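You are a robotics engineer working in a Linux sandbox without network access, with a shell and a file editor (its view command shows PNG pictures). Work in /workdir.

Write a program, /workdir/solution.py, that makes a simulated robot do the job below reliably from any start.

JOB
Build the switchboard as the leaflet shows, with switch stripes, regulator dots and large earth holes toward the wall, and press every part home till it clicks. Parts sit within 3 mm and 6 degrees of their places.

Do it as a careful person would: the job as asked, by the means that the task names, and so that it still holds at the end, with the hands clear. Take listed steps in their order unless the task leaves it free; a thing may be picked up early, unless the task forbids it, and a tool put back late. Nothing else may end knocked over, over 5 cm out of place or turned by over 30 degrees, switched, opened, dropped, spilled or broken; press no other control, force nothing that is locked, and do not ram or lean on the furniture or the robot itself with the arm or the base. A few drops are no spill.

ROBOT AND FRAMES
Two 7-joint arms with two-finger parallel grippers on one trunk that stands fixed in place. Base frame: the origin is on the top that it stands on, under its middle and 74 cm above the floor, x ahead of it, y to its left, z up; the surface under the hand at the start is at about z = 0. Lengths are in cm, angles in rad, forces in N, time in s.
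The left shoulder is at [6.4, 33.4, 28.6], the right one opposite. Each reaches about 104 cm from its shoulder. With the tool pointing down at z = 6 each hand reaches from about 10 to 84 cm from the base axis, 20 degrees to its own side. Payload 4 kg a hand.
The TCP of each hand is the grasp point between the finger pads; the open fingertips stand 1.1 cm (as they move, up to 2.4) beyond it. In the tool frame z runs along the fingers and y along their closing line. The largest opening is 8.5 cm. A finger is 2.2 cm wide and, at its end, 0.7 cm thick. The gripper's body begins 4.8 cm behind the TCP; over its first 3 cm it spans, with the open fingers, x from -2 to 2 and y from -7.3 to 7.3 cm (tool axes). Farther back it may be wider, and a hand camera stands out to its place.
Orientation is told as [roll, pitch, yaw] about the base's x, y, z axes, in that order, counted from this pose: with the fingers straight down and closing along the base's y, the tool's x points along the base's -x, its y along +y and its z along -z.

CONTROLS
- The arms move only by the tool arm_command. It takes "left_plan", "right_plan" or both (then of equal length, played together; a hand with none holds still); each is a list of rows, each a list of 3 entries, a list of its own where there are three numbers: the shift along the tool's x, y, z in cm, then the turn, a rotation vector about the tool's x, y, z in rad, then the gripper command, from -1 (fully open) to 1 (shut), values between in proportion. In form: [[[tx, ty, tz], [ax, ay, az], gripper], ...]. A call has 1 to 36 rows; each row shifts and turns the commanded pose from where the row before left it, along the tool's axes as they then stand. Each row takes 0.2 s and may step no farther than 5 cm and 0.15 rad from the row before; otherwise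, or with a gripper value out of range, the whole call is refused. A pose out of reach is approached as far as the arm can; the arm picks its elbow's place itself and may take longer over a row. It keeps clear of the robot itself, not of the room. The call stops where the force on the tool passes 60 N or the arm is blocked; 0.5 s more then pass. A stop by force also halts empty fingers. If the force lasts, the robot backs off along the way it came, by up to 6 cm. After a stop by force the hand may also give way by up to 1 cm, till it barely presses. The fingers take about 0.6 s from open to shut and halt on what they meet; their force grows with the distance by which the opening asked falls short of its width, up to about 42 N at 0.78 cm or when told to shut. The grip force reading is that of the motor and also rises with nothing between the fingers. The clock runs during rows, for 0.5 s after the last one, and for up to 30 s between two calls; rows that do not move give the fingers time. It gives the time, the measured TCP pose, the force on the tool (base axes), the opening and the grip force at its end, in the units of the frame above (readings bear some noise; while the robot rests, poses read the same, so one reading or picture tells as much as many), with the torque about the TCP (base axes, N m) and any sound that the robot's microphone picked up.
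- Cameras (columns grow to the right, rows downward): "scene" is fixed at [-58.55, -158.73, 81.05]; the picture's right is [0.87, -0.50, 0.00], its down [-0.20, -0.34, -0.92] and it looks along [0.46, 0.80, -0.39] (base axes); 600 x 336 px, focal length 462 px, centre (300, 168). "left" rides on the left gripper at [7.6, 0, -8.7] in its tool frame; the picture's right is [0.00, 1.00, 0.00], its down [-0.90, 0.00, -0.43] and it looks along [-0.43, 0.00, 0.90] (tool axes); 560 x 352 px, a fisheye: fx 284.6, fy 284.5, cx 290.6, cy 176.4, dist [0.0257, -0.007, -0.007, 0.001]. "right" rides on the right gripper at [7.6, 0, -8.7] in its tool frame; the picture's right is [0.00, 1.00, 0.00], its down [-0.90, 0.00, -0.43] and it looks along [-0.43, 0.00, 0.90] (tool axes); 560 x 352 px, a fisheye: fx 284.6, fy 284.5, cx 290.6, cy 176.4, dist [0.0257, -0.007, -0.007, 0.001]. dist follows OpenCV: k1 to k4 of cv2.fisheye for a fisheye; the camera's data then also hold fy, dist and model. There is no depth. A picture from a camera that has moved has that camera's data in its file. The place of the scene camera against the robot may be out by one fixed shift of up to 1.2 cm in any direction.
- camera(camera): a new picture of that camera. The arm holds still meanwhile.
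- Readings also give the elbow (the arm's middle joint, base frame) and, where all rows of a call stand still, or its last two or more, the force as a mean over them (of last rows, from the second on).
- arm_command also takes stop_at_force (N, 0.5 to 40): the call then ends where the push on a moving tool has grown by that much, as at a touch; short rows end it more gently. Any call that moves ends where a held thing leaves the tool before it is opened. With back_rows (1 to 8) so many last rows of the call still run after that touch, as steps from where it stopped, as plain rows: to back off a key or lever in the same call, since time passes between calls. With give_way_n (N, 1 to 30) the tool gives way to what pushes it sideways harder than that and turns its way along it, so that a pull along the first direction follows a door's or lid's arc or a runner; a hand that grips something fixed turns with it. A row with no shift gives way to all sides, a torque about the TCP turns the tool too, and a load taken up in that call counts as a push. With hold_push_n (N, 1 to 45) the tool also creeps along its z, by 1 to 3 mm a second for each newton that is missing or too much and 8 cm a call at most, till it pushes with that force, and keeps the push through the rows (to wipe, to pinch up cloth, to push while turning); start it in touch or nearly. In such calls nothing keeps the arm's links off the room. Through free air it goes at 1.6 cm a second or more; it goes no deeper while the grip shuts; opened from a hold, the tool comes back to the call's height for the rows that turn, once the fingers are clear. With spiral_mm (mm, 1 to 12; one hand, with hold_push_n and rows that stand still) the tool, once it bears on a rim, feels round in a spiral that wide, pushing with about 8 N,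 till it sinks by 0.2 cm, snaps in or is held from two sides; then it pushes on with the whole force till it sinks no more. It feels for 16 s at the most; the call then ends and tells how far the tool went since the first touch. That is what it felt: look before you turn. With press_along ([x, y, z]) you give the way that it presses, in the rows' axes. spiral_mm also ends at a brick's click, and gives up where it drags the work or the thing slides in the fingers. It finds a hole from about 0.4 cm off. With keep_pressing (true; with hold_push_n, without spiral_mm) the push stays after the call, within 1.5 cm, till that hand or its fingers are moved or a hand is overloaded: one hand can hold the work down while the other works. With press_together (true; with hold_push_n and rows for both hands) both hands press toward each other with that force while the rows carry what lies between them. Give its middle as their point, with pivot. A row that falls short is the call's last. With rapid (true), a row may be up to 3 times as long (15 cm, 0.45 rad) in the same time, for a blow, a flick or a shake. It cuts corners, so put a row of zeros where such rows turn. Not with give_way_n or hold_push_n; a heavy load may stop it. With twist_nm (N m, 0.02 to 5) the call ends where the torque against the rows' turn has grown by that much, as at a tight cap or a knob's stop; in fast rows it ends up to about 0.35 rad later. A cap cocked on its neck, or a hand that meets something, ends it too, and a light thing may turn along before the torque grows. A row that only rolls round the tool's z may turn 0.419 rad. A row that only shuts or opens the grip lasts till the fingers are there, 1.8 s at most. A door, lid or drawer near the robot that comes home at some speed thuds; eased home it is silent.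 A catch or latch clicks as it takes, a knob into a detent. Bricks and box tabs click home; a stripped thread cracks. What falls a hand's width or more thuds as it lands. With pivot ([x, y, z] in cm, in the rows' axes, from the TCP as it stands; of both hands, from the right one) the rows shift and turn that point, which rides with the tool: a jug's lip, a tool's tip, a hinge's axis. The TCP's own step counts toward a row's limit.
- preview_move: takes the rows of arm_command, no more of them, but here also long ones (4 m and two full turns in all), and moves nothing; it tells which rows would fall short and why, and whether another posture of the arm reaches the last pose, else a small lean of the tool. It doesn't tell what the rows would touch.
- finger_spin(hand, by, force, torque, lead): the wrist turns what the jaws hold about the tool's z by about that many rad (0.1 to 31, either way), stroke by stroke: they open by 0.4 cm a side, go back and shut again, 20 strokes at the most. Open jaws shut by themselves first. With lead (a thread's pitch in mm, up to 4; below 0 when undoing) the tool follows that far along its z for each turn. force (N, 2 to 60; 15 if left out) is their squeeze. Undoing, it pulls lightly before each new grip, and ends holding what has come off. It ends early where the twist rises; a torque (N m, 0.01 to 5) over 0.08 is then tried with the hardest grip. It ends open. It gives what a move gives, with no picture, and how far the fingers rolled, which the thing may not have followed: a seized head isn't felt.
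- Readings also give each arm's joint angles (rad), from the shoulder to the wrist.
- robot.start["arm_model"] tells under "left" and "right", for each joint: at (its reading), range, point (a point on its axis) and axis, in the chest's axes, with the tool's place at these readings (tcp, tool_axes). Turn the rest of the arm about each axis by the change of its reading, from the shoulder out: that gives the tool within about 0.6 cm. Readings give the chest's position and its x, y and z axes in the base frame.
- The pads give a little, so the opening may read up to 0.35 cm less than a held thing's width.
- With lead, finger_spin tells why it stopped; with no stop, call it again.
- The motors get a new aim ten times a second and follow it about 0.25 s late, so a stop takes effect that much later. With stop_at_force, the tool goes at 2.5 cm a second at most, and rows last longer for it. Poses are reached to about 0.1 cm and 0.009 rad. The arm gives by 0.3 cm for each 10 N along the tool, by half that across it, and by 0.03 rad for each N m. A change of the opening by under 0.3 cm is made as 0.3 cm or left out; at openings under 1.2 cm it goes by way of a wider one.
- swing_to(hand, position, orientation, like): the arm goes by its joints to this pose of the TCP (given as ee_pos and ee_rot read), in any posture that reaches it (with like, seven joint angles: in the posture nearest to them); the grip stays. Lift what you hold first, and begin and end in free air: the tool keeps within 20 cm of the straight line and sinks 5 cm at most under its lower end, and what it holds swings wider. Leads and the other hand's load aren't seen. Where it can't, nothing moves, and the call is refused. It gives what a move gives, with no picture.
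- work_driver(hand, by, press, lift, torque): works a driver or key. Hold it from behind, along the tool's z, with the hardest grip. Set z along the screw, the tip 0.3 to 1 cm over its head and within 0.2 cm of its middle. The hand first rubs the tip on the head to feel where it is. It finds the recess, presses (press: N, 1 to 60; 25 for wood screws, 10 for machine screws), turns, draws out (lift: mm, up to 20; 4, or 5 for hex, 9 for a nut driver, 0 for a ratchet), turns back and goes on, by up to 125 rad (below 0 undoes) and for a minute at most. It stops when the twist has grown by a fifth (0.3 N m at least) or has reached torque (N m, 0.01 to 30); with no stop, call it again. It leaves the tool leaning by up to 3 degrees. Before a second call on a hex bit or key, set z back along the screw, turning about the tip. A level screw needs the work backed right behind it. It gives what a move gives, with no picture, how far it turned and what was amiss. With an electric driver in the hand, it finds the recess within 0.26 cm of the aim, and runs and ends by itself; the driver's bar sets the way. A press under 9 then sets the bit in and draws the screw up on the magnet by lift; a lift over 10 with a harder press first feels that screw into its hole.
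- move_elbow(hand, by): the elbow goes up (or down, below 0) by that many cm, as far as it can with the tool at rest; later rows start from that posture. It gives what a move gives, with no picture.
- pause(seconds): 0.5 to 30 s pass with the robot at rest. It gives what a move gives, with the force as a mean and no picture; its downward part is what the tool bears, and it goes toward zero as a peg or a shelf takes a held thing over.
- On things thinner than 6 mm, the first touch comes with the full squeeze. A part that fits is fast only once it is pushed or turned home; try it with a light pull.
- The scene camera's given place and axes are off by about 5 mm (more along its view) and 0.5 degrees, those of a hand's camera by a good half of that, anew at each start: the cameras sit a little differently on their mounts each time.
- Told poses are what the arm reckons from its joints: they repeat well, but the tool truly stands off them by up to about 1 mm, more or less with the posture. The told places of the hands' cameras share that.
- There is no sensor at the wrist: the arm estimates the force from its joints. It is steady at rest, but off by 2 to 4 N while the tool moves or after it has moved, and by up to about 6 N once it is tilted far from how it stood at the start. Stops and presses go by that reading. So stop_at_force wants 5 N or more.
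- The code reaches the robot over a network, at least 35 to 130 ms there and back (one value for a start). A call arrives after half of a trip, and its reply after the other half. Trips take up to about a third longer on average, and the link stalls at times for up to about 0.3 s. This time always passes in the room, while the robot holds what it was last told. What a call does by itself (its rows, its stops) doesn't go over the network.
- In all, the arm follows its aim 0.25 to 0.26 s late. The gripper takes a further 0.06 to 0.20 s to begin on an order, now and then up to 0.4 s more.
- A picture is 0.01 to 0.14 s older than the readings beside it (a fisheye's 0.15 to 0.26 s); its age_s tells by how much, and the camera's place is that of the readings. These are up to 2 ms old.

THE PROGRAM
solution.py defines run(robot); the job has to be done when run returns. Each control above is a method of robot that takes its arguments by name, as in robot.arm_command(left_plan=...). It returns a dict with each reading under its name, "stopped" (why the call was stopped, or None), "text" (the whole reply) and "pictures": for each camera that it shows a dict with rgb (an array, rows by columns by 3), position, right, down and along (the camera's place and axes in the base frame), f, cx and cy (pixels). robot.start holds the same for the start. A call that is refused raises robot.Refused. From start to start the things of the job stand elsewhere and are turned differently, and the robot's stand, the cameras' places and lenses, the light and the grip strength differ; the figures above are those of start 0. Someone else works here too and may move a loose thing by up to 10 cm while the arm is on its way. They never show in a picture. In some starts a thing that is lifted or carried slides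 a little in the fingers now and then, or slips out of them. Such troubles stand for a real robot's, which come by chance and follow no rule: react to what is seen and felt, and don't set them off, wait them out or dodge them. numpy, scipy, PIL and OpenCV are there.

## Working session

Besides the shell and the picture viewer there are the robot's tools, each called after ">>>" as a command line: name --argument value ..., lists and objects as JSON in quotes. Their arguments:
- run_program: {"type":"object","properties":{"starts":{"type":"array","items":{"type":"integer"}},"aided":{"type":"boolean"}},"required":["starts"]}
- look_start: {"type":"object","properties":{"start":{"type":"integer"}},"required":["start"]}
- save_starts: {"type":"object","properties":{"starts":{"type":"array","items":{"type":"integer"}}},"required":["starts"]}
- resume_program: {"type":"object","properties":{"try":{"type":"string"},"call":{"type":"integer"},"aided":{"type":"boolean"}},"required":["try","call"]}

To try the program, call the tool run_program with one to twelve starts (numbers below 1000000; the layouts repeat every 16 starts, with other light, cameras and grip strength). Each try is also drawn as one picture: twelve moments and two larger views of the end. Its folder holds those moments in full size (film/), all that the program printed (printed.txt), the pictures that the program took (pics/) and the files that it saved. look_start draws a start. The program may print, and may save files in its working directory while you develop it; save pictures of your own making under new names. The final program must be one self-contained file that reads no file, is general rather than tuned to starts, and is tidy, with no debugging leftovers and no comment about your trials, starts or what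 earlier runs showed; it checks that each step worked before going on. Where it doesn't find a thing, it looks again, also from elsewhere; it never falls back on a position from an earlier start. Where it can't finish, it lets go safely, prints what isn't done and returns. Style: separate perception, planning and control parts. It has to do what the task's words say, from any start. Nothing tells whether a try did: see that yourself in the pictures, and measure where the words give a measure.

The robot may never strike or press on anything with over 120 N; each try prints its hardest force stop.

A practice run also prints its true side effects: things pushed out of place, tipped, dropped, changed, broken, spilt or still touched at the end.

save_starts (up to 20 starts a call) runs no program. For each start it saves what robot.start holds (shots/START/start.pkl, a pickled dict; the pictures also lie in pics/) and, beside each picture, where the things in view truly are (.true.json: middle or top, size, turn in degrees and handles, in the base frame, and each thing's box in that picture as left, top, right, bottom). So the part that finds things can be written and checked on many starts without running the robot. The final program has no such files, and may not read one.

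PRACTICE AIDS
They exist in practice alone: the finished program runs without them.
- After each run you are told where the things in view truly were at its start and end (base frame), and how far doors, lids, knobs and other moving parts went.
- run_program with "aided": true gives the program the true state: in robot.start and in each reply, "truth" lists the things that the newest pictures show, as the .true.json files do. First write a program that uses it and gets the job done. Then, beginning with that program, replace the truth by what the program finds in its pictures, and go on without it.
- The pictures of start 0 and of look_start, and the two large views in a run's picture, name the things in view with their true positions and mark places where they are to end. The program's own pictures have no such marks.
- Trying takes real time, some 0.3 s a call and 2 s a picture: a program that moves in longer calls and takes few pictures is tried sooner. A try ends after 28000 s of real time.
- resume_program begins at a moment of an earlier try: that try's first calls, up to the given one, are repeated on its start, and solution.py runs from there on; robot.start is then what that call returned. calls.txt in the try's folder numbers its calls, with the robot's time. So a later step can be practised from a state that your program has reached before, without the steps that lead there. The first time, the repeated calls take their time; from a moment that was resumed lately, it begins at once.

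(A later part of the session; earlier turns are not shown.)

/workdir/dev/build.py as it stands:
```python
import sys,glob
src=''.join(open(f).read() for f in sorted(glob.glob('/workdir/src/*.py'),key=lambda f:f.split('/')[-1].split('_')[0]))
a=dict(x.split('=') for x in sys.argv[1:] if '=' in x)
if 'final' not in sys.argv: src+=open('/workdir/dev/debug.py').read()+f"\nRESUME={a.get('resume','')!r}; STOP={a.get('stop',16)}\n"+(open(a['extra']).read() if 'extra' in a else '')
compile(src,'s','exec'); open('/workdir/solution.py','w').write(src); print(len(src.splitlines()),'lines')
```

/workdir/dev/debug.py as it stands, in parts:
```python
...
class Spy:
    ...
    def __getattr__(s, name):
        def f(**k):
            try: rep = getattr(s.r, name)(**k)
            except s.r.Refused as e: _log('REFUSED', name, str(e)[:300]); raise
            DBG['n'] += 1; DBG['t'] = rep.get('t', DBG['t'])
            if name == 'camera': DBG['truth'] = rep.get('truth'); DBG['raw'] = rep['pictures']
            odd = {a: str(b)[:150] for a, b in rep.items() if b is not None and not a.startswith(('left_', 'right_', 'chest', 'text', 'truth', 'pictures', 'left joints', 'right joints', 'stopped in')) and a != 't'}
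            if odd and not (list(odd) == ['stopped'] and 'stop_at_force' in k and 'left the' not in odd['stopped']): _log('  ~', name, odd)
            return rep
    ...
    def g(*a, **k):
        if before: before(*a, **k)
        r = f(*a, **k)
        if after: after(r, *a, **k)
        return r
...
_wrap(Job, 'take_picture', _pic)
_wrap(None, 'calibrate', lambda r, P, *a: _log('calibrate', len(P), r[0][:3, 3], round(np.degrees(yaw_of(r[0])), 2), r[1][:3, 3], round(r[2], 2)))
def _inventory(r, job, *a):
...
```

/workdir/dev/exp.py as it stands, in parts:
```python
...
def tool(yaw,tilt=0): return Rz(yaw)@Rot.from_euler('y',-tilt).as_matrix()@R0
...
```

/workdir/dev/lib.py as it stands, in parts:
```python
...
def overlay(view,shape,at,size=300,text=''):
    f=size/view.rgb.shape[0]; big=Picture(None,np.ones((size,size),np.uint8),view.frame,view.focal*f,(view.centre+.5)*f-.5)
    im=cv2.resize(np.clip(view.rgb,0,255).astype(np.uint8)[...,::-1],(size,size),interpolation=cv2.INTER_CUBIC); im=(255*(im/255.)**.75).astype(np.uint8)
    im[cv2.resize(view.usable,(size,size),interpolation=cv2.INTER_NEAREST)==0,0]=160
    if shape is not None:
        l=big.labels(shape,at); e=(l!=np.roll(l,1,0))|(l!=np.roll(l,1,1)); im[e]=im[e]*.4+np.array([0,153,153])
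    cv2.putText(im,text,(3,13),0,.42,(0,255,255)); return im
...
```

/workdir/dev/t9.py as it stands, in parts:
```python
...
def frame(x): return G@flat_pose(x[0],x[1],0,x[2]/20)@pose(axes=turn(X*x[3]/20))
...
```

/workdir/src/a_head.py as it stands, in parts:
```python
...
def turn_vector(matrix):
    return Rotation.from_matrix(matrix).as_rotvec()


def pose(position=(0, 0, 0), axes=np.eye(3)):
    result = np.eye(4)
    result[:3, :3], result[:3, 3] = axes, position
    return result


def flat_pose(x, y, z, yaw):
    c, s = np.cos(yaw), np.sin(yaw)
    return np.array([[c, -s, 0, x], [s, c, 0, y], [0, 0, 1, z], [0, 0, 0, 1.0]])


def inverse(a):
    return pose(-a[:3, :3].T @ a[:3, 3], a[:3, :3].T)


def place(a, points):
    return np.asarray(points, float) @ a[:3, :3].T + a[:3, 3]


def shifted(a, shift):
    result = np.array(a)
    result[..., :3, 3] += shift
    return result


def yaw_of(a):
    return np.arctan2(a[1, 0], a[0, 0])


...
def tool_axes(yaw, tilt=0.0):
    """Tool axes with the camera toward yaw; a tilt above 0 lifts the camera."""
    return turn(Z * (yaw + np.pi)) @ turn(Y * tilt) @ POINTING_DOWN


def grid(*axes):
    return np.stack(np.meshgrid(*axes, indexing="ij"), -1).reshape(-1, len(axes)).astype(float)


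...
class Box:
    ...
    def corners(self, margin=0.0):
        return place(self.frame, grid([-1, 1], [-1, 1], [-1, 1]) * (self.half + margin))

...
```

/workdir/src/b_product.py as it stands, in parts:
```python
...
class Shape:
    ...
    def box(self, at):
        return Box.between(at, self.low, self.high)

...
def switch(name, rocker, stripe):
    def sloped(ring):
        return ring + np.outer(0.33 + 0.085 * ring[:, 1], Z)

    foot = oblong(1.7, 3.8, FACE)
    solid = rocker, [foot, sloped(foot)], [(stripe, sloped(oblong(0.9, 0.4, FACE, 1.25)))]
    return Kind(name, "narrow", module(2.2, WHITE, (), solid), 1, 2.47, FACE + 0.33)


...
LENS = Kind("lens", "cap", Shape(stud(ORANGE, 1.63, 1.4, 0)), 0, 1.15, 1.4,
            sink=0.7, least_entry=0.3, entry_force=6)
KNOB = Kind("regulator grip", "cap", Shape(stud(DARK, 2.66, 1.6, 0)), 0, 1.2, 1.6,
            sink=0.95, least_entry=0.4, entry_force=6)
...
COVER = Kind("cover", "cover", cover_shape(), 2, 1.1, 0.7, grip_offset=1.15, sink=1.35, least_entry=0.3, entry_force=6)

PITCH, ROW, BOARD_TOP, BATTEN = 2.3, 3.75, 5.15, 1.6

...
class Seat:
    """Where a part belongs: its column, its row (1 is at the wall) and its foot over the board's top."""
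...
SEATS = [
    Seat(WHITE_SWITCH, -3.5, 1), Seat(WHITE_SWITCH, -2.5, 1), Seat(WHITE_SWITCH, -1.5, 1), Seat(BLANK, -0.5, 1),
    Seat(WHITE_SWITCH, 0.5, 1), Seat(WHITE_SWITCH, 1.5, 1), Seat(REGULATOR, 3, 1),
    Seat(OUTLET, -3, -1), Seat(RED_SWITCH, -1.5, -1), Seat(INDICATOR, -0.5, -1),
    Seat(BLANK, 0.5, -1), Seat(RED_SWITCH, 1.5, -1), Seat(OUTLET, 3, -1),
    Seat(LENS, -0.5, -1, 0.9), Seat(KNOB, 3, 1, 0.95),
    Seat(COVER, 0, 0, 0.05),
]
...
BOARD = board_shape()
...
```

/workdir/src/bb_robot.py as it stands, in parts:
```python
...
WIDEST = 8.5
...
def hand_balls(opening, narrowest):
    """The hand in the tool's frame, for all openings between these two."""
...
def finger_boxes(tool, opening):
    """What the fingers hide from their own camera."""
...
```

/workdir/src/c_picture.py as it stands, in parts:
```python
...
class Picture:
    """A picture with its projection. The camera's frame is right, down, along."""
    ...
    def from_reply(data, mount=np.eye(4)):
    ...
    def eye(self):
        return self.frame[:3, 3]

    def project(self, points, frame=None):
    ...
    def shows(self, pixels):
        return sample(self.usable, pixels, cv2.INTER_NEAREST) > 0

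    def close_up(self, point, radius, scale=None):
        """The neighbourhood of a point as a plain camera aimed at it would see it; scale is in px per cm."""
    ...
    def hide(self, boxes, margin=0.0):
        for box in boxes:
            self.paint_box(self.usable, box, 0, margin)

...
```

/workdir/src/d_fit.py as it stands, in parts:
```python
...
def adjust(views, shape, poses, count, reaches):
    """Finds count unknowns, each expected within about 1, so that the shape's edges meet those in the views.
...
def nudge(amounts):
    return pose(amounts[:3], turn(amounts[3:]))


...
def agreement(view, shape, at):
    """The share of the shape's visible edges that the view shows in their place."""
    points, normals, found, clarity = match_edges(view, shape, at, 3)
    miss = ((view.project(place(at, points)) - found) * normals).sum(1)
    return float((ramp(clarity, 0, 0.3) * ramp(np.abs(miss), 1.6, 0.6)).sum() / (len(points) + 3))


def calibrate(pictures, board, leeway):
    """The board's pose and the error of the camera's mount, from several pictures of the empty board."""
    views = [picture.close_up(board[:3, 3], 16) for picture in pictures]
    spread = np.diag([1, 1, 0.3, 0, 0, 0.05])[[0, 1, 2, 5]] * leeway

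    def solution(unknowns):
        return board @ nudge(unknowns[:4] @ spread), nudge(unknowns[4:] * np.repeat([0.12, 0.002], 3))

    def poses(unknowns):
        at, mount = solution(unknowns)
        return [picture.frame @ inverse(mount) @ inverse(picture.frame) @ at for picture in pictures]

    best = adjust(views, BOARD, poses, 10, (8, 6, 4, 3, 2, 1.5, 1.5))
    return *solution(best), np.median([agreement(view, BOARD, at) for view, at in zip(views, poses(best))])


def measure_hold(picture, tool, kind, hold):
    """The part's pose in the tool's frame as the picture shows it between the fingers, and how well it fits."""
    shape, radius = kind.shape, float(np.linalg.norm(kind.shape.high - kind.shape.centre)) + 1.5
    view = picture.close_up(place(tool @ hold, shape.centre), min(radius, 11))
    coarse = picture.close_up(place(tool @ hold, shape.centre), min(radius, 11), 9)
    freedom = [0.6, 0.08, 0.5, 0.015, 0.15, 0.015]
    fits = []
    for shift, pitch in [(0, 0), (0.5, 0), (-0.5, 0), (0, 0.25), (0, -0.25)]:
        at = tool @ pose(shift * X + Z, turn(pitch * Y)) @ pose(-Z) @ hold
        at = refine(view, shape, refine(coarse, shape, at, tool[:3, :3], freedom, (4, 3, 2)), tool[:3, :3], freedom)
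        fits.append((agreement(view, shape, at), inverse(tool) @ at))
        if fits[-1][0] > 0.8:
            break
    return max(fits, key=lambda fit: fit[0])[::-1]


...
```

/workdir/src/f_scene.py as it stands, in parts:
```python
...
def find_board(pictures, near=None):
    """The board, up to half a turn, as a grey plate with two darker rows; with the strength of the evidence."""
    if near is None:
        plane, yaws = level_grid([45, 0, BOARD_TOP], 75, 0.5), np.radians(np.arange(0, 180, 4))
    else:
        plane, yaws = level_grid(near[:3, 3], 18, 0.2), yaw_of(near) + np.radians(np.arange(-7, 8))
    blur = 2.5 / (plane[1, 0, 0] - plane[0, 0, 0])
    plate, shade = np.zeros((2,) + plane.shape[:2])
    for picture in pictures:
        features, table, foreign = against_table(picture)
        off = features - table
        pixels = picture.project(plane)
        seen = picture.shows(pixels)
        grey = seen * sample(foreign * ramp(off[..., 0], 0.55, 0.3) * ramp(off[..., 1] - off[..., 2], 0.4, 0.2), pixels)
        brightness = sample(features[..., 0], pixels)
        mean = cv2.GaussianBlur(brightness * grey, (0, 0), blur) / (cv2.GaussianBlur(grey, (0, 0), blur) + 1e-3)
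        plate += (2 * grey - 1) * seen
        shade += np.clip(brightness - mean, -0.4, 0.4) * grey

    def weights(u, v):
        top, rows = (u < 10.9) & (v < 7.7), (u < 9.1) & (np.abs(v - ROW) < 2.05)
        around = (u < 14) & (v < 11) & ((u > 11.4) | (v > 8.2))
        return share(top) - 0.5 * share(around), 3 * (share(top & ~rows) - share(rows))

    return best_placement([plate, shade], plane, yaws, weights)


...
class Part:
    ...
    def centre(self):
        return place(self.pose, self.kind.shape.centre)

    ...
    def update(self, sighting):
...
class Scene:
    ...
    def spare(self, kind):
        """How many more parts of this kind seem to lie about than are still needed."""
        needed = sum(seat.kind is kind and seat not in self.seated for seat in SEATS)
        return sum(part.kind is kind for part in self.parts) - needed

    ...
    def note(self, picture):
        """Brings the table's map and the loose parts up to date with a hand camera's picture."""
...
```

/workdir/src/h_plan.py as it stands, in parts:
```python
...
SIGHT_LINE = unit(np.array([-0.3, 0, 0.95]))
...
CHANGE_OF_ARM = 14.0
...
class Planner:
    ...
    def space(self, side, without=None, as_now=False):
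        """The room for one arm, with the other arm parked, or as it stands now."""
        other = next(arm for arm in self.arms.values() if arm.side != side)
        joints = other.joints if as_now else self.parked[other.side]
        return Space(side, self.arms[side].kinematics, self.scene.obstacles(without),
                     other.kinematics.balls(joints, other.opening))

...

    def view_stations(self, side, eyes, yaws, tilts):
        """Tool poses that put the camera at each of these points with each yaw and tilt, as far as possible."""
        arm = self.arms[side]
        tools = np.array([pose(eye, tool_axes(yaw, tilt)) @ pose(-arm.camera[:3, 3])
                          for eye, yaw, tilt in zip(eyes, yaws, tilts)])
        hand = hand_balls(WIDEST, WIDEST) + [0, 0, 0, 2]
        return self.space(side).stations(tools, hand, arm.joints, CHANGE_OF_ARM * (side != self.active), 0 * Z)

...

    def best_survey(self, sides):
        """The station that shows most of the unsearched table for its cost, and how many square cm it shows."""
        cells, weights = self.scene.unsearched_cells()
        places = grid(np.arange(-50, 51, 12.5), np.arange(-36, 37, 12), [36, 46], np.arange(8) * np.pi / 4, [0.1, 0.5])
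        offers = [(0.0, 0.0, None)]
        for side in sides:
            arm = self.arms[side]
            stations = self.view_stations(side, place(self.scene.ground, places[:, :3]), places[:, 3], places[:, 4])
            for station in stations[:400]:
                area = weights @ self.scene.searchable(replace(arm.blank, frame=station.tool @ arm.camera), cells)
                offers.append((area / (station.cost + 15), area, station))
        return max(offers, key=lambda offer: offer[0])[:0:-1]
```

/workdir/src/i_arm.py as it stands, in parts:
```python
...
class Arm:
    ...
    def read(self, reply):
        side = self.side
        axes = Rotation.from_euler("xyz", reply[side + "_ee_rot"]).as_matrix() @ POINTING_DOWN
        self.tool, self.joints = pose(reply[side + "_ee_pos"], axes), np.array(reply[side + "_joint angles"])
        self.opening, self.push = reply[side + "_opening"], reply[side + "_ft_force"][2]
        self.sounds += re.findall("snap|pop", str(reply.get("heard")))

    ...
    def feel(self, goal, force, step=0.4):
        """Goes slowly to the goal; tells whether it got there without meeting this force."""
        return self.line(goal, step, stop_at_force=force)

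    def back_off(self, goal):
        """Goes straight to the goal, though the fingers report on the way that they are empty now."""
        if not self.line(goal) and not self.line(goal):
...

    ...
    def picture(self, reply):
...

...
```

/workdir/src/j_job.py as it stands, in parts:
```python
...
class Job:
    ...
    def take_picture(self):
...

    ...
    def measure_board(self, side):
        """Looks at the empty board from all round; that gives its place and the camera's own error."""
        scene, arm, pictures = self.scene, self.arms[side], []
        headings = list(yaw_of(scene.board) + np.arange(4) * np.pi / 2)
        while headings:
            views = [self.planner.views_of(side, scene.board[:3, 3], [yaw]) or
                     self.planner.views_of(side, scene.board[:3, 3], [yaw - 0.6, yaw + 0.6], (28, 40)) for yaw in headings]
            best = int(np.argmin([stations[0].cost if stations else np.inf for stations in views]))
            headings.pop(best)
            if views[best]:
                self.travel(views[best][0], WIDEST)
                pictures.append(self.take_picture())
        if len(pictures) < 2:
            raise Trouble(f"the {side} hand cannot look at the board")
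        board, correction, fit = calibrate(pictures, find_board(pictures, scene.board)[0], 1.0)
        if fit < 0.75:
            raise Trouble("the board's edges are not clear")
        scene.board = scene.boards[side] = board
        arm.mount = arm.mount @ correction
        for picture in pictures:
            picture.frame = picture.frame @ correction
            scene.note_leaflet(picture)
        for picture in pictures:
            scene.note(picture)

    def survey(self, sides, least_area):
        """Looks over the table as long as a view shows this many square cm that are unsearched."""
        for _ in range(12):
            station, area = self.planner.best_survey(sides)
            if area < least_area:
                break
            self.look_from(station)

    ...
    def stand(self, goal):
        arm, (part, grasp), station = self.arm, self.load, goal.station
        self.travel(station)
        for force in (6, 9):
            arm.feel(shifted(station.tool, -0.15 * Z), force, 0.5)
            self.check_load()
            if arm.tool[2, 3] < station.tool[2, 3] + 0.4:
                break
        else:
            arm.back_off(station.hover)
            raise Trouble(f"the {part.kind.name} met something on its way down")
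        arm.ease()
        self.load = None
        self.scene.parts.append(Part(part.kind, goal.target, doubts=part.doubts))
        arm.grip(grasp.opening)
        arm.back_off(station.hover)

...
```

View /workdir/runs/010_start0/film.png

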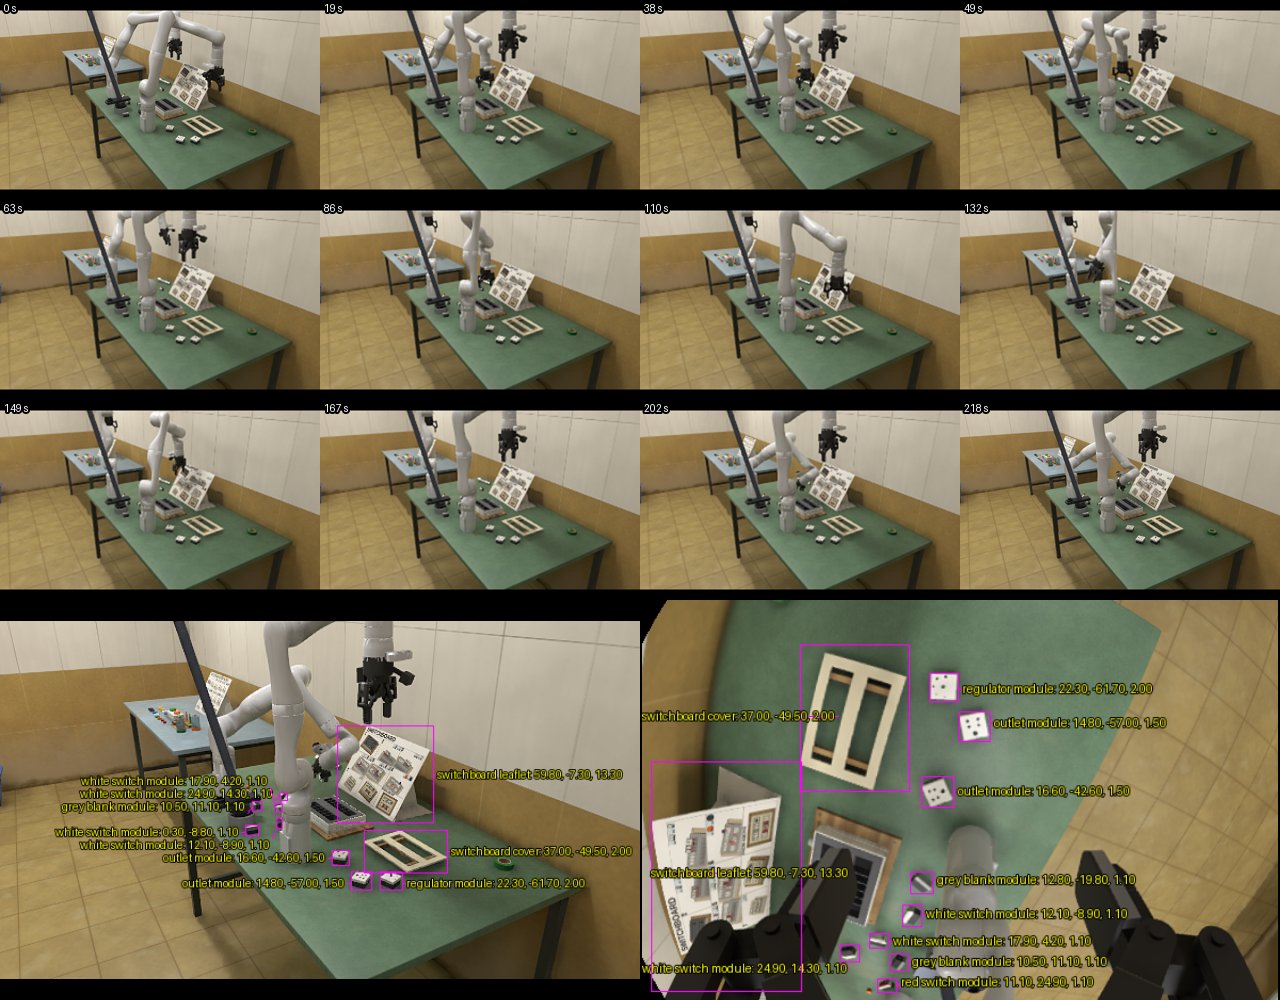

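```bash
cd /workdir && cat >> dev/lib.py <<'EOF'
def _named():
    N = {k: v for k, v in globals().items() if isinstance(v, (type, Kind)) and getattr(v, '__module__', None) == Job.__module__}
    N.update({f'seat{i}': s for i, s in enumerate(SEATS)}); return N
def dload(run,name):
    N=_named(); N['robot']=None
    class U(pickle.Unpickler):
        def persistent_load(s,k): return N[k]
    return U(open(glob.glob(f'runs/{run:03d}_*')[0]+f'/{name}.pkl','rb')).load()
def dpic(run,n,mount=None):
    d=dload(run,f'p{n:04d}'); p=Picture.from_reply(d['raw'],d['mount'] if mount is None else mount); p.hide(finger_boxes(d['tool'],d['opening']),.12); p.robot=d['robot']; return p,d
EOF
cat > /tmp/t.py <<'EOF'
exec(open('/workdir/dev/lib.py').read())
def calibrate2(pictures, board, zs, sp):
    views = [picture.close_up(board[:3, 3], 16) for picture in pictures]
    spread = np.diag([1, 1, zs, 0, 0, 0.05])[[0, 1, 2, 5]]
    def solution(unknowns): return board @ nudge(unknowns[:4] @ spread), nudge(unknowns[4:] * sp)
    def poses(unknowns):
        at, mount = solution(unknowns)
        return [picture.frame @ inverse(mount) @ inverse(picture.frame) @ at for picture in pictures]
    best = adjust(views, BOARD, poses, 10, (8, 6, 4, 3, 2, 1.5, 1.5))
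    return *solution(best), np.median([agreement(view, BOARD, at) for view, at in zip(views, poses(best))])
for ns in [(4,8,12,16),(4,8,12,16,20,24,28),(34,37,40,43),(34,37,40,43,46,50,56,59)]:
    P=[dpic(10,n,np.eye(4))[0] for n in ns]; d=dpic(10,ns[0])[1]
    b=find_board(P[:4],d['boards']['left'])[0]; b[2,3]=BOARD_TOP
    for zs,sp in [(0.003,[.12]*3+[.002]*3),(0.003,[.03]*3+[.0005]*3),(0.3,[.3]*3+[.005]*3)]:
        B,M,f=calibrate2(P,b,zs,np.array(sp)); print(ns[0],len(ns),zs,B[:3,3],round(np.degrees(yaw_of(B)),2),M[:3,3],np.degrees(turn_vector(M[:3,:3])),round(f,2))
        if zs<.01 and sp[0]>.1 and ns[0]==4:
            for n in (84,92):
                p,d=dpic(10,n,M); part,g=d['load']; h,fit=measure_hold(p,d['tool'],part.kind,g.hold); t=[t for t in d['truth'] if t['centre'][2]>5 and 'module' in t['name']][0]
                print('   ',fit,np.array(t['centre'])-place(d['tool']@h,part.kind.shape.centre))
EOF
python /tmp/t.py
```

```text
4 4 0.003 [ 30.07 -14.94   5.15] -89.94 [ 0.05 -0.06  0.45] [-0.14  0.04 -0.  ] 0.99
    0.7352654251438647 [-0.08  0.06 -0.48]
    0.6279503461503546 [-0.05  0.02 -0.34]
4 4 0.003 [ 30.07 -14.94   5.15] -89.95 [ 0.06 -0.02  0.43] [-0.04  0.03  0.  ] 0.99
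4 4 0.3 [ 30.07 -14.94   5.33] -89.86 [0.05 0.   0.29] [-0.16  0.07 -0.07] 0.99
4 7 0.003 [ 30.07 -14.94   5.15] -90.02 [ 0.09 -0.07  0.44] [-0.15 -0.04  0.06] 0.98
    0.7229366549057602 [-0.09  0.07 -0.5 ]
    0.6379400574148625 [-0.07  0.03 -0.34]
4 7 0.003 [ 30.07 -14.94   5.15] -90.0 [ 0.07 -0.02  0.43] [-0.05  0.    0.05] 0.97
4 7 0.3 [ 30.07 -14.94   5.37] -90.02 [0.08 0.08 0.25] [-0.03 -0.03  0.06] 0.98
34 4 0.003 [ 29.95 -14.97   5.15] -90.51 [0.3  0.11 0.45] [-0.12 -0.1  -0.09] 0.98
34 4 0.003 [ 29.95 -14.97   5.15] -90.54 [0.23 0.13 0.42] [-0.08  0.05 -0.  ] 0.98
34 4 0.3 [ 29.95 -14.97   5.4 ] -90.5 [0.33 0.22 0.22] [-0.13 -0.15 -0.11] 0.98
34 8 0.003 [ 29.95 -14.98   5.15] -90.09 [0.26 0.11 0.45] [-0.13  0.05 -0.47] 0.83
34 8 0.003 [ 29.95 -14.97   5.15] -90.51 [0.23 0.13 0.42] [-0.1   0.05 -0.03] 0.7
34 8 0.3 [ 29.95 -14.98   5.22] -89.98 [0.26 0.15 0.39] [-0.1   0.08 -0.58] 0.86
```

```bash
cd /workdir && cat > /tmp/t.py <<'EOF'
exec(open('/workdir/dev/lib.py').read())
M=nudge(np.array([0.05,-0.06,0.45,-0.002,0,0]))
p,d=dpic(10,84,M); part,g=d['load']; tool=d['tool']; print(g.hold, tool, d['opening'])
t=[t for t in d['truth'] if t['centre'][2]>5 and 'module' in t['name']][0]; print(t)
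ims=[]
k=part.kind
tr=flat_pose(*(np.array(t['centre'])-Z*k.shape.centre[2]),yaw_of(tool@g.hold))
h,fit=measure_hold(p,tool,k,g.hold); h2,fit2=measure_hold(p,tool,k,inverse(tool)@tr)
v=p.close_up(place(tr,k.shape.centre),4.5)
for at,tx in [(None,''),(tool@h,f'fit {fit:.2f}'),(tr,'truth'),(tool@h2,f'from truth {fit2:.2f}')]:
    ims.append(overlay(v,None if at is None else k.shape,at,400,tx))
    if at is not None: print(tx,place(at,k.shape.centre),np.degrees(turn_vector(at[:3,:3]@tr[:3,:3].T)))
p,d=dpic(10,4,M); B=flat_pose(30.07,-14.94,5.15,np.radians(-89.94)); v=p.close_up(B[:3,3],14,28)
im=np.hstack([overlay(v,None,B,800),overlay(v,BOARD,B,800)])
cv2.imwrite('v/a.png',np.vstack([np.hstack(ims),im]))
EOF
python /tmp/t.py
```

```text
[[-0.53  0.    0.85 -1.89]
 [ 0.    1.   -0.   -0.  ]
 [-0.85 -0.   -0.53  2.75]
 [ 0.    0.    0.    1.  ]] [[-0.    1.    0.   37.82]
 [ 0.53 -0.    0.85 13.1 ]
 [ 0.85  0.   -0.53 10.03]
 [ 0.    0.    0.    1.  ]] 4.48
{'name': 'white switch module', 'centre': [37.8, 14.5, 8.5], 'size': [2.2, 4.5, 3.4], 'yaw': -90.0, 'tilt': 0, 'foot_top_z': [6.8, 10.2]}
fit 0.73 [37.87 14.45  8.95] [ 1.7   0.2  -0.22]
truth [37.8 14.5  8.5] [0. 0. 0.]
from truth 0.74 [37.87 14.44  8.95] [ 1.7   0.32 -0.18]
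```

View /workdir/v/a.png

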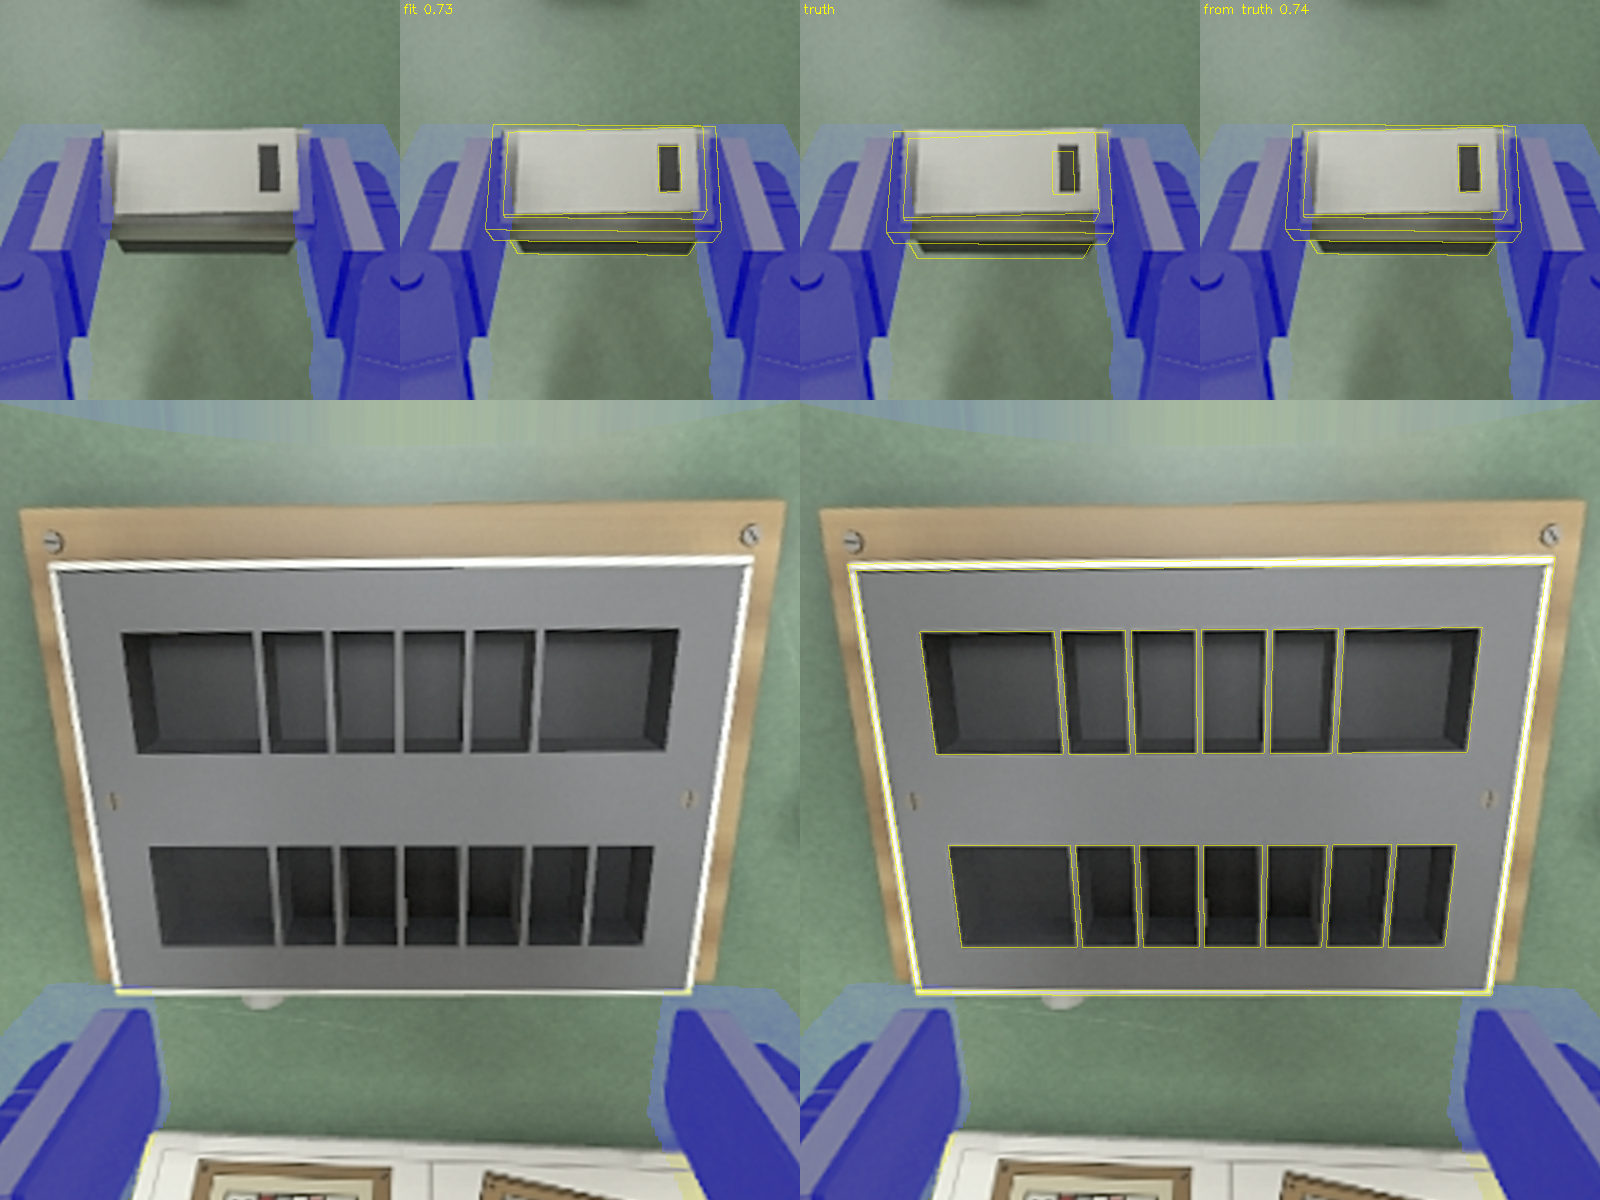

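```bash
cd /workdir && cat > /tmp/t.py <<'EOF'
exec(open('/workdir/dev/lib.py').read())
ims=[]
for mz in (0,0.45):
    M=nudge(np.array([0.05,-0.06,mz,-0.002,0,0]))
    p,d=dpic(10,84,M); part,g=d['load']; tool=d['tool']; p.usable[:]=1
    t=[t for t in d['truth'] if t['centre'][2]>5 and 'module' in t['name']][0]
    k=part.kind
    tr=flat_pose(*(np.array(t['centre'])-Z*k.shape.centre[2]),yaw_of(tool@g.hold))
    v=p.close_up(place(tr,k.shape.centre),3.6,40)
    ims+=[overlay(v,None,tr,720),overlay(v,k.shape,tr,720,str(mz))]
cv2.imwrite('v/a.png',np.vstack([np.hstack(ims[:2])[150:600],np.hstack(ims[2:])[150:600]]))
print(d['raw'].keys(), {a:b for a,b in d['raw'].items() if a!='rgb'})
EOF
python /tmp/t.py
```

```text
dict_keys(['position', 'right', 'down', 'along', 'f', 'cx', 'cy', 'fy', 'dist', 'model', 'age_s', 'rgb']) {'position': array([37.83,  9.82, 21.07]), 'right': array([ 1., -0.,  0.]), 'down': array([-0.  , -0.84, -0.54]), 'along': array([ 0.01,  0.54, -0.84]), 'f': 284.6, 'cx': 290.6, 'cy': 176.4, 'fy': 284.5, 'dist': array([ 0.03, -0.01, -0.01,  0.  ]), 'model': 'fisheye', 'age_s': 0.185}
```

View /workdir/v/a.png

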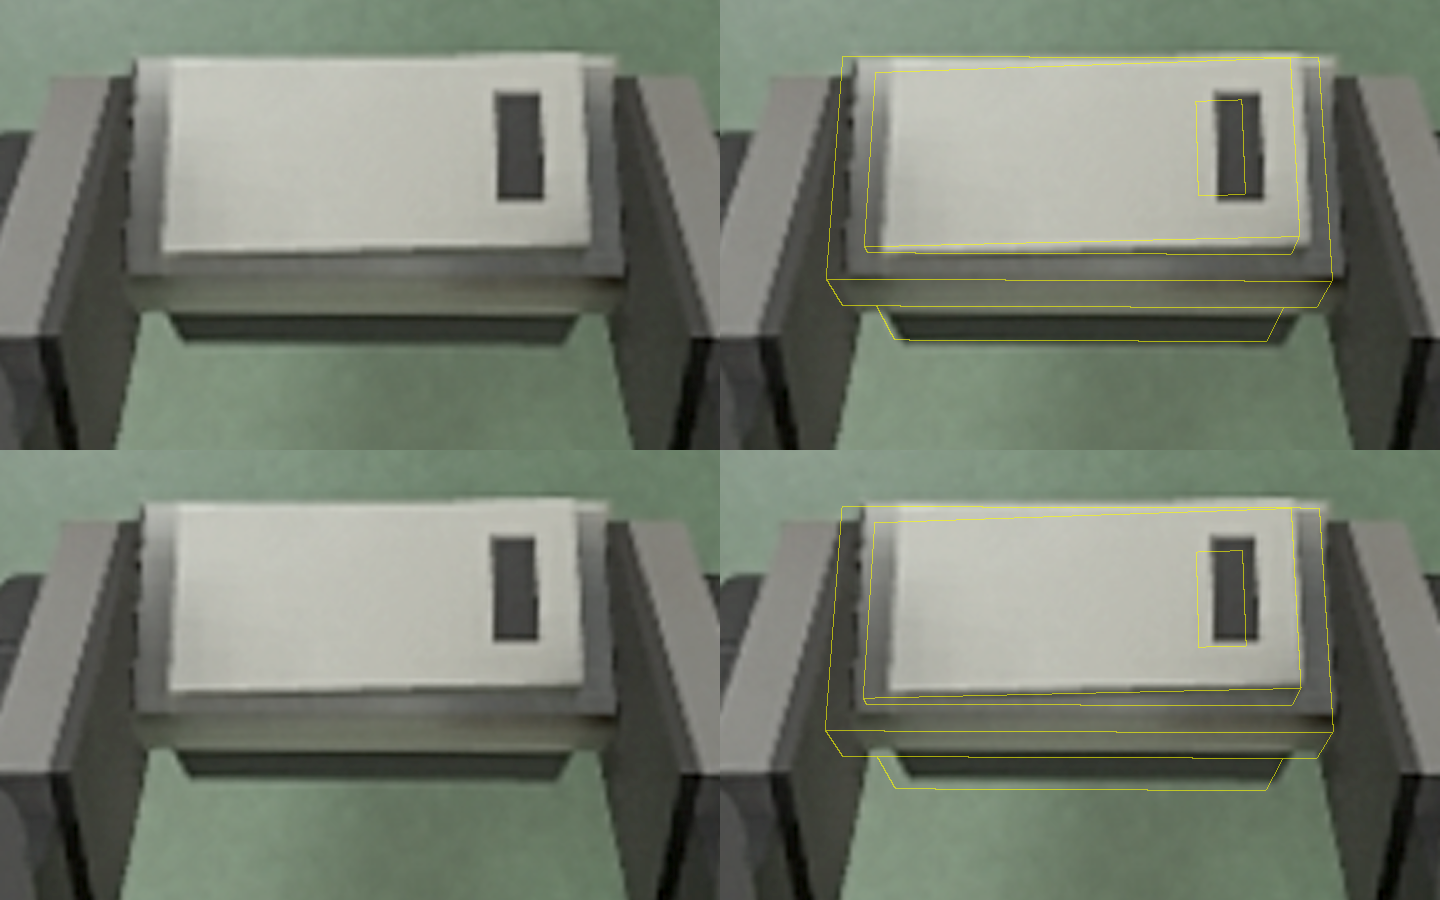

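```bash
cd /workdir && sed -i 's/foot = oblong(1.7, 3.8, FACE)/foot = oblong(1.8, 3.66, FACE)/; s/oblong(0.9, 0.4, FACE, 1.25)/oblong(1.0, 0.4, FACE, 1.25)/' src/b_product.py && cat > /tmp/t.py <<'EOF'
exec(open('/workdir/dev/lib.py').read())
def fit(P,shape,at0,M0,rad,free_mount=True):
    views=[p.close_up(place(at0,shape.centre),rad) for p in P]
    def sol(u):
        S=np.diag([1+u[4]*.1,1+u[5]*.1,1,1]); return at0@nudge(np.r_[u[:3]*2,0,0,u[3]*.1])@S, M0@nudge(u[6:]*np.array([.5,.5,.001,.01,.01,.01])*free_mount)
    def poses(u):
        at,m=sol(u); return [p.frame@inverse(m)@inverse(p.frame)@at for p in P]
    u=adjust(views,shape,poses,12,(6,4,3,2,1.5,1.5)); at,m=sol(u)
    return at,m,u,[round(agreement(v,shape,a),2) for v,a in zip(views,poses(u))]
for ns in [(4,8,12,16),(4,8,12,16,20,24,28),(34,37,40,43),(34,37,40,43,46,56,59)]:
    P=[dpic(10,n,np.eye(4))[0] for n in ns]
    b=flat_pose(30.0,-14.95,5.5,np.radians(-90))
    at,m,u,ag=fit(P,BOARD,b,np.eye(4),16); print(ns,at[:3,3],'scale',(1+u[4:6]*.1).round(4).tolist(),m[:3,3],np.degrees(turn_vector(m[:3,:3])),ag)
    if len(ns)>4:
        allP=[dpic(10,n,np.eye(4))[0] for n in ((4,8,12,16,20,24,28,77) if ns[0]==4 else (34,37,40,43,46,50,53,56,59,67,70))]
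        job=dload(10,'s0070')[0]
        for part in job.scene.parts:
            if part.kind.family in('wide','cover'):
                Q=[p for p in allP if p.shows(p.project(part.box.corners())).mean()>.7 and np.linalg.norm(p.eye-part.centre)<55]
                if len(Q)>1:
                    at,_,u,ag=fit(Q,part.kind.shape,part.pose,m,16 if part.kind is COVER else 5,False); print('   ',part.kind.name,at[:3,3],(1+u[4:6]*.1).round(3).tolist(),ag)
EOF
python /tmp/t.py
```

```text
(4, 8, 12, 16) [ 30.09 -14.96   3.68] scale [1.0754, 1.0772] [ 0.01 -0.46 -0.  ] [-0.17  0.17 -0.26] [0.99, 1.0, 0.99, 1.0]
(4, 8, 12, 16, 20, 24, 28) [ 30.07 -14.94   5.69] scale [0.9982, 1.0001] [0.07 0.31 0.  ] [ 0.2  -0.02  0.07] [0.99, 0.99, 0.98, 0.98, 0.82, 0.98, 0.9]
    cover [ 37.03 -49.19   2.23] [0.991, 0.991] [0.81, 0.82]
    outlet [ 16.68 -42.39   0.5 ] [0.996, 0.992] [0.79, 0.85, 0.9, 0.86, 0.9]
    outlet [ 14.87 -56.74   0.41] [0.998, 0.993] [0.92, 0.96]
(34, 37, 40, 43) [ 29.94 -14.98   3.97] scale [1.0633, 1.0653] [ 0.33 -0.16 -0.  ] [-0.12 -0.11 -0.18] [1.0, 0.98, 0.99, 0.96]
(34, 37, 40, 43, 46, 56, 59) [ 29.95 -14.98   5.93] scale [0.9886, 0.9905] [0.28 0.42 0.  ] [-0.1  -0.02 -0.35] [1.0, 0.98, 0.99, 0.96, 0.0, 0.78, 0.0]
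    cover [ 37.04 -49.59   1.88] [0.993, 1.006] [0.73, 0.83, 0.72]
    outlet [ 16.51 -42.42   0.67] [0.953, 0.994] [0.86, 0.79, 0.7, 0.49, 0.61]
    regulator [ 22.13 -61.73   0.17] [0.996, 0.994] [0.85, 0.89]
    outlet [ 14.67 -56.96   0.32] [0.994, 0.997] [0.32, 0.87, 0.93]
```

```bash
cd /workdir && python - <<'EOF'
import re
def sub(f,a,b,n=1):
    s=open(f).read(); assert s.count(a)>=1,(f,a); open(f,'w').write(s.replace(a,b))
open('dev/ed.py','w').write('''def sub(f,a,b):
    f='/workdir/'+(f if '/' in f else __import__('glob').glob('/workdir/src/'+f+'_*.py')[0][9:])
    s=open(f).read(); assert s.count(a)==1,(f,s.count(a),a); open(f,'w').write(s.replace(a,b))
def between(f,a,b,new):
    f='/workdir/'+(f if '/' in f else __import__('glob').glob('/workdir/src/'+f+'_*.py')[0][9:])
    s=open(f).read(); assert s.count(a)==1,(f,s.count(a),a); i=s.index(a); j=s.index(b,i+len(a)) if b else len(s); open(f,'w').write(s[:i]+new+s[j:])
''')
exec(open('dev/ed.py').read())
between('d','def calibrate(','def measure_hold','''def calibrate(pictures, board):
    """The board's pose and the error of the camera's mount, from several pictures of the empty board."""
    views = [picture.close_up(board[:3, 3], 16) for picture in pictures]
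    spread = np.diag([1, 1, 0, 0, 0, 0.05])[[0, 1, 5]]

    def solution(unknowns):
        return board @ nudge(unknowns[:3] @ spread), nudge(unknowns[3:] * np.repeat([0.12, 0.001], 3))

    def poses(unknowns):
        at, mount = solution(unknowns)
        return [picture.frame @ inverse(mount) @ inverse(picture.frame) @ at for picture in pictures]

    best = adjust(views, BOARD, poses, 9, (8, 6, 4, 3, 2, 1.5, 1.5))
    return *solution(best), np.median([agreement(view, BOARD, at) for view, at in zip(views, poses(best))])


''')
sub('b','2.3, 3.75, 5.15, 1.6','2.3, 3.75, 5.2, 1.6')
sub('b','Seat(COVER, 0, 0, 0.05)','Seat(COVER, 0, 0, 0.0)')
sub('b','Seat(LENS, -0.5, -1, 0.9), Seat(KNOB, 3, 1, 0.95)','Seat(LENS, -0.5, -1, 0.9), Seat(KNOB, 3, 1, 0.9)')
between('h','    def view_stations(','    def best_survey','''    def view_stations(self, side, eyes, yaws, tilts, rise=0.0):
        """Tool poses that put the camera at each of these points with each yaw and tilt, as far as possible."""
        arm = self.arms[side]
        tools = np.array([pose(eye, tool_axes(yaw, tilt)) @ pose(-arm.camera[:3, 3])
                          for eye, yaw, tilt in zip(eyes, yaws, tilts)])
        hand = hand_balls(WIDEST, WIDEST) + [0, 0, 0, 2]
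        return self.space(side).stations(tools, hand, arm.joints, CHANGE_OF_ARM * (side != self.active), rise * Z)

    def views_of(self, side, point, yaws, distances, rise=0.0):
        """Stations from which the camera looks at the point, just past the fingers."""
        yaws, tilts, distances = grid(yaws, np.radians([0, 20, -15, 45]), distances).T
        eyes = [point - distance * tool_axes(yaw, tilt) @ SIGHT_LINE
                for yaw, tilt, distance in zip(yaws, tilts, distances)]
        extra = 15 * np.abs(tilts) + distances
        stations = [replace(station, cost=station.cost + extra[station.index])
                    for station in self.view_stations(side, eyes, yaws, tilts, rise)]
        return sorted(stations, key=lambda station: station.cost)

    def board_views(self, side, yaw):
        """Stations that look at the board from about this side, both from their hover and from close by."""
        centre = self.scene.board[:3, 3]
        return (self.views_of(side, centre, [yaw], (15, 19), 9)
                or self.views_of(side, centre, [yaw - 0.6, yaw, yaw + 0.6], (17, 24, 34), 6))

''')
between('j','            views = [self.planner.views_of(side, scene.board','            best =','''            views = [self.planner.board_views(side, yaw) for yaw in headings]
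''')
sub('j','''                pictures.append(self.take_picture())
        if len(pictures) < 2:''','''                pictures.append(self.take_picture())
                arm.back_off(views[best][0].tool)
                pictures.append(self.take_picture())
                arm.back_off(views[best][0].hover)
        if len(pictures) < 4:''')
sub('j','scene.board)[0], 1.0)','scene.board)[0])')
sub('j','''        for picture in pictures:
            scene.note(picture)
''','''        for picture in pictures[::2]:
            scene.note(picture)
''')
sub('j','''        for _ in range(12):
            station, area = self.planner.best_survey(sides)
''','''        for _ in range(12):
            if all(self.scene.spare(seat.kind) >= 0 for seat in SEATS):
                break
            station, area = self.planner.best_survey(sides)
''')
sub('j','''        """Looks over the table as long as a view shows this many square cm that are unsearched."""''','''        """Looks for missing parts as long as a view shows this many square cm that are unsearched."""''')
sub('j','arm.feel(shifted(station.tool, -0.15 * Z), force, 0.5)','arm.feel(shifted(station.tool, -0.2 * Z), force, 0.5)')
sub('j','station.tool[2, 3] + 0.4:','station.tool[2, 3] + 0.6:')
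sub('dev/debug.py',"'stopped in')) and a != 't'","'stopped in', 'taken')) and a != 't'")
sub('dev/debug.py',"r[1][:3, 3], round(r[2], 2)))","r[1][:3, 3], np.degrees(turn_vector(r[1][:3, :3])), round(r[2], 2)))")
EOF
python dev/build.py stop=3
```

```text
2233 lines
```

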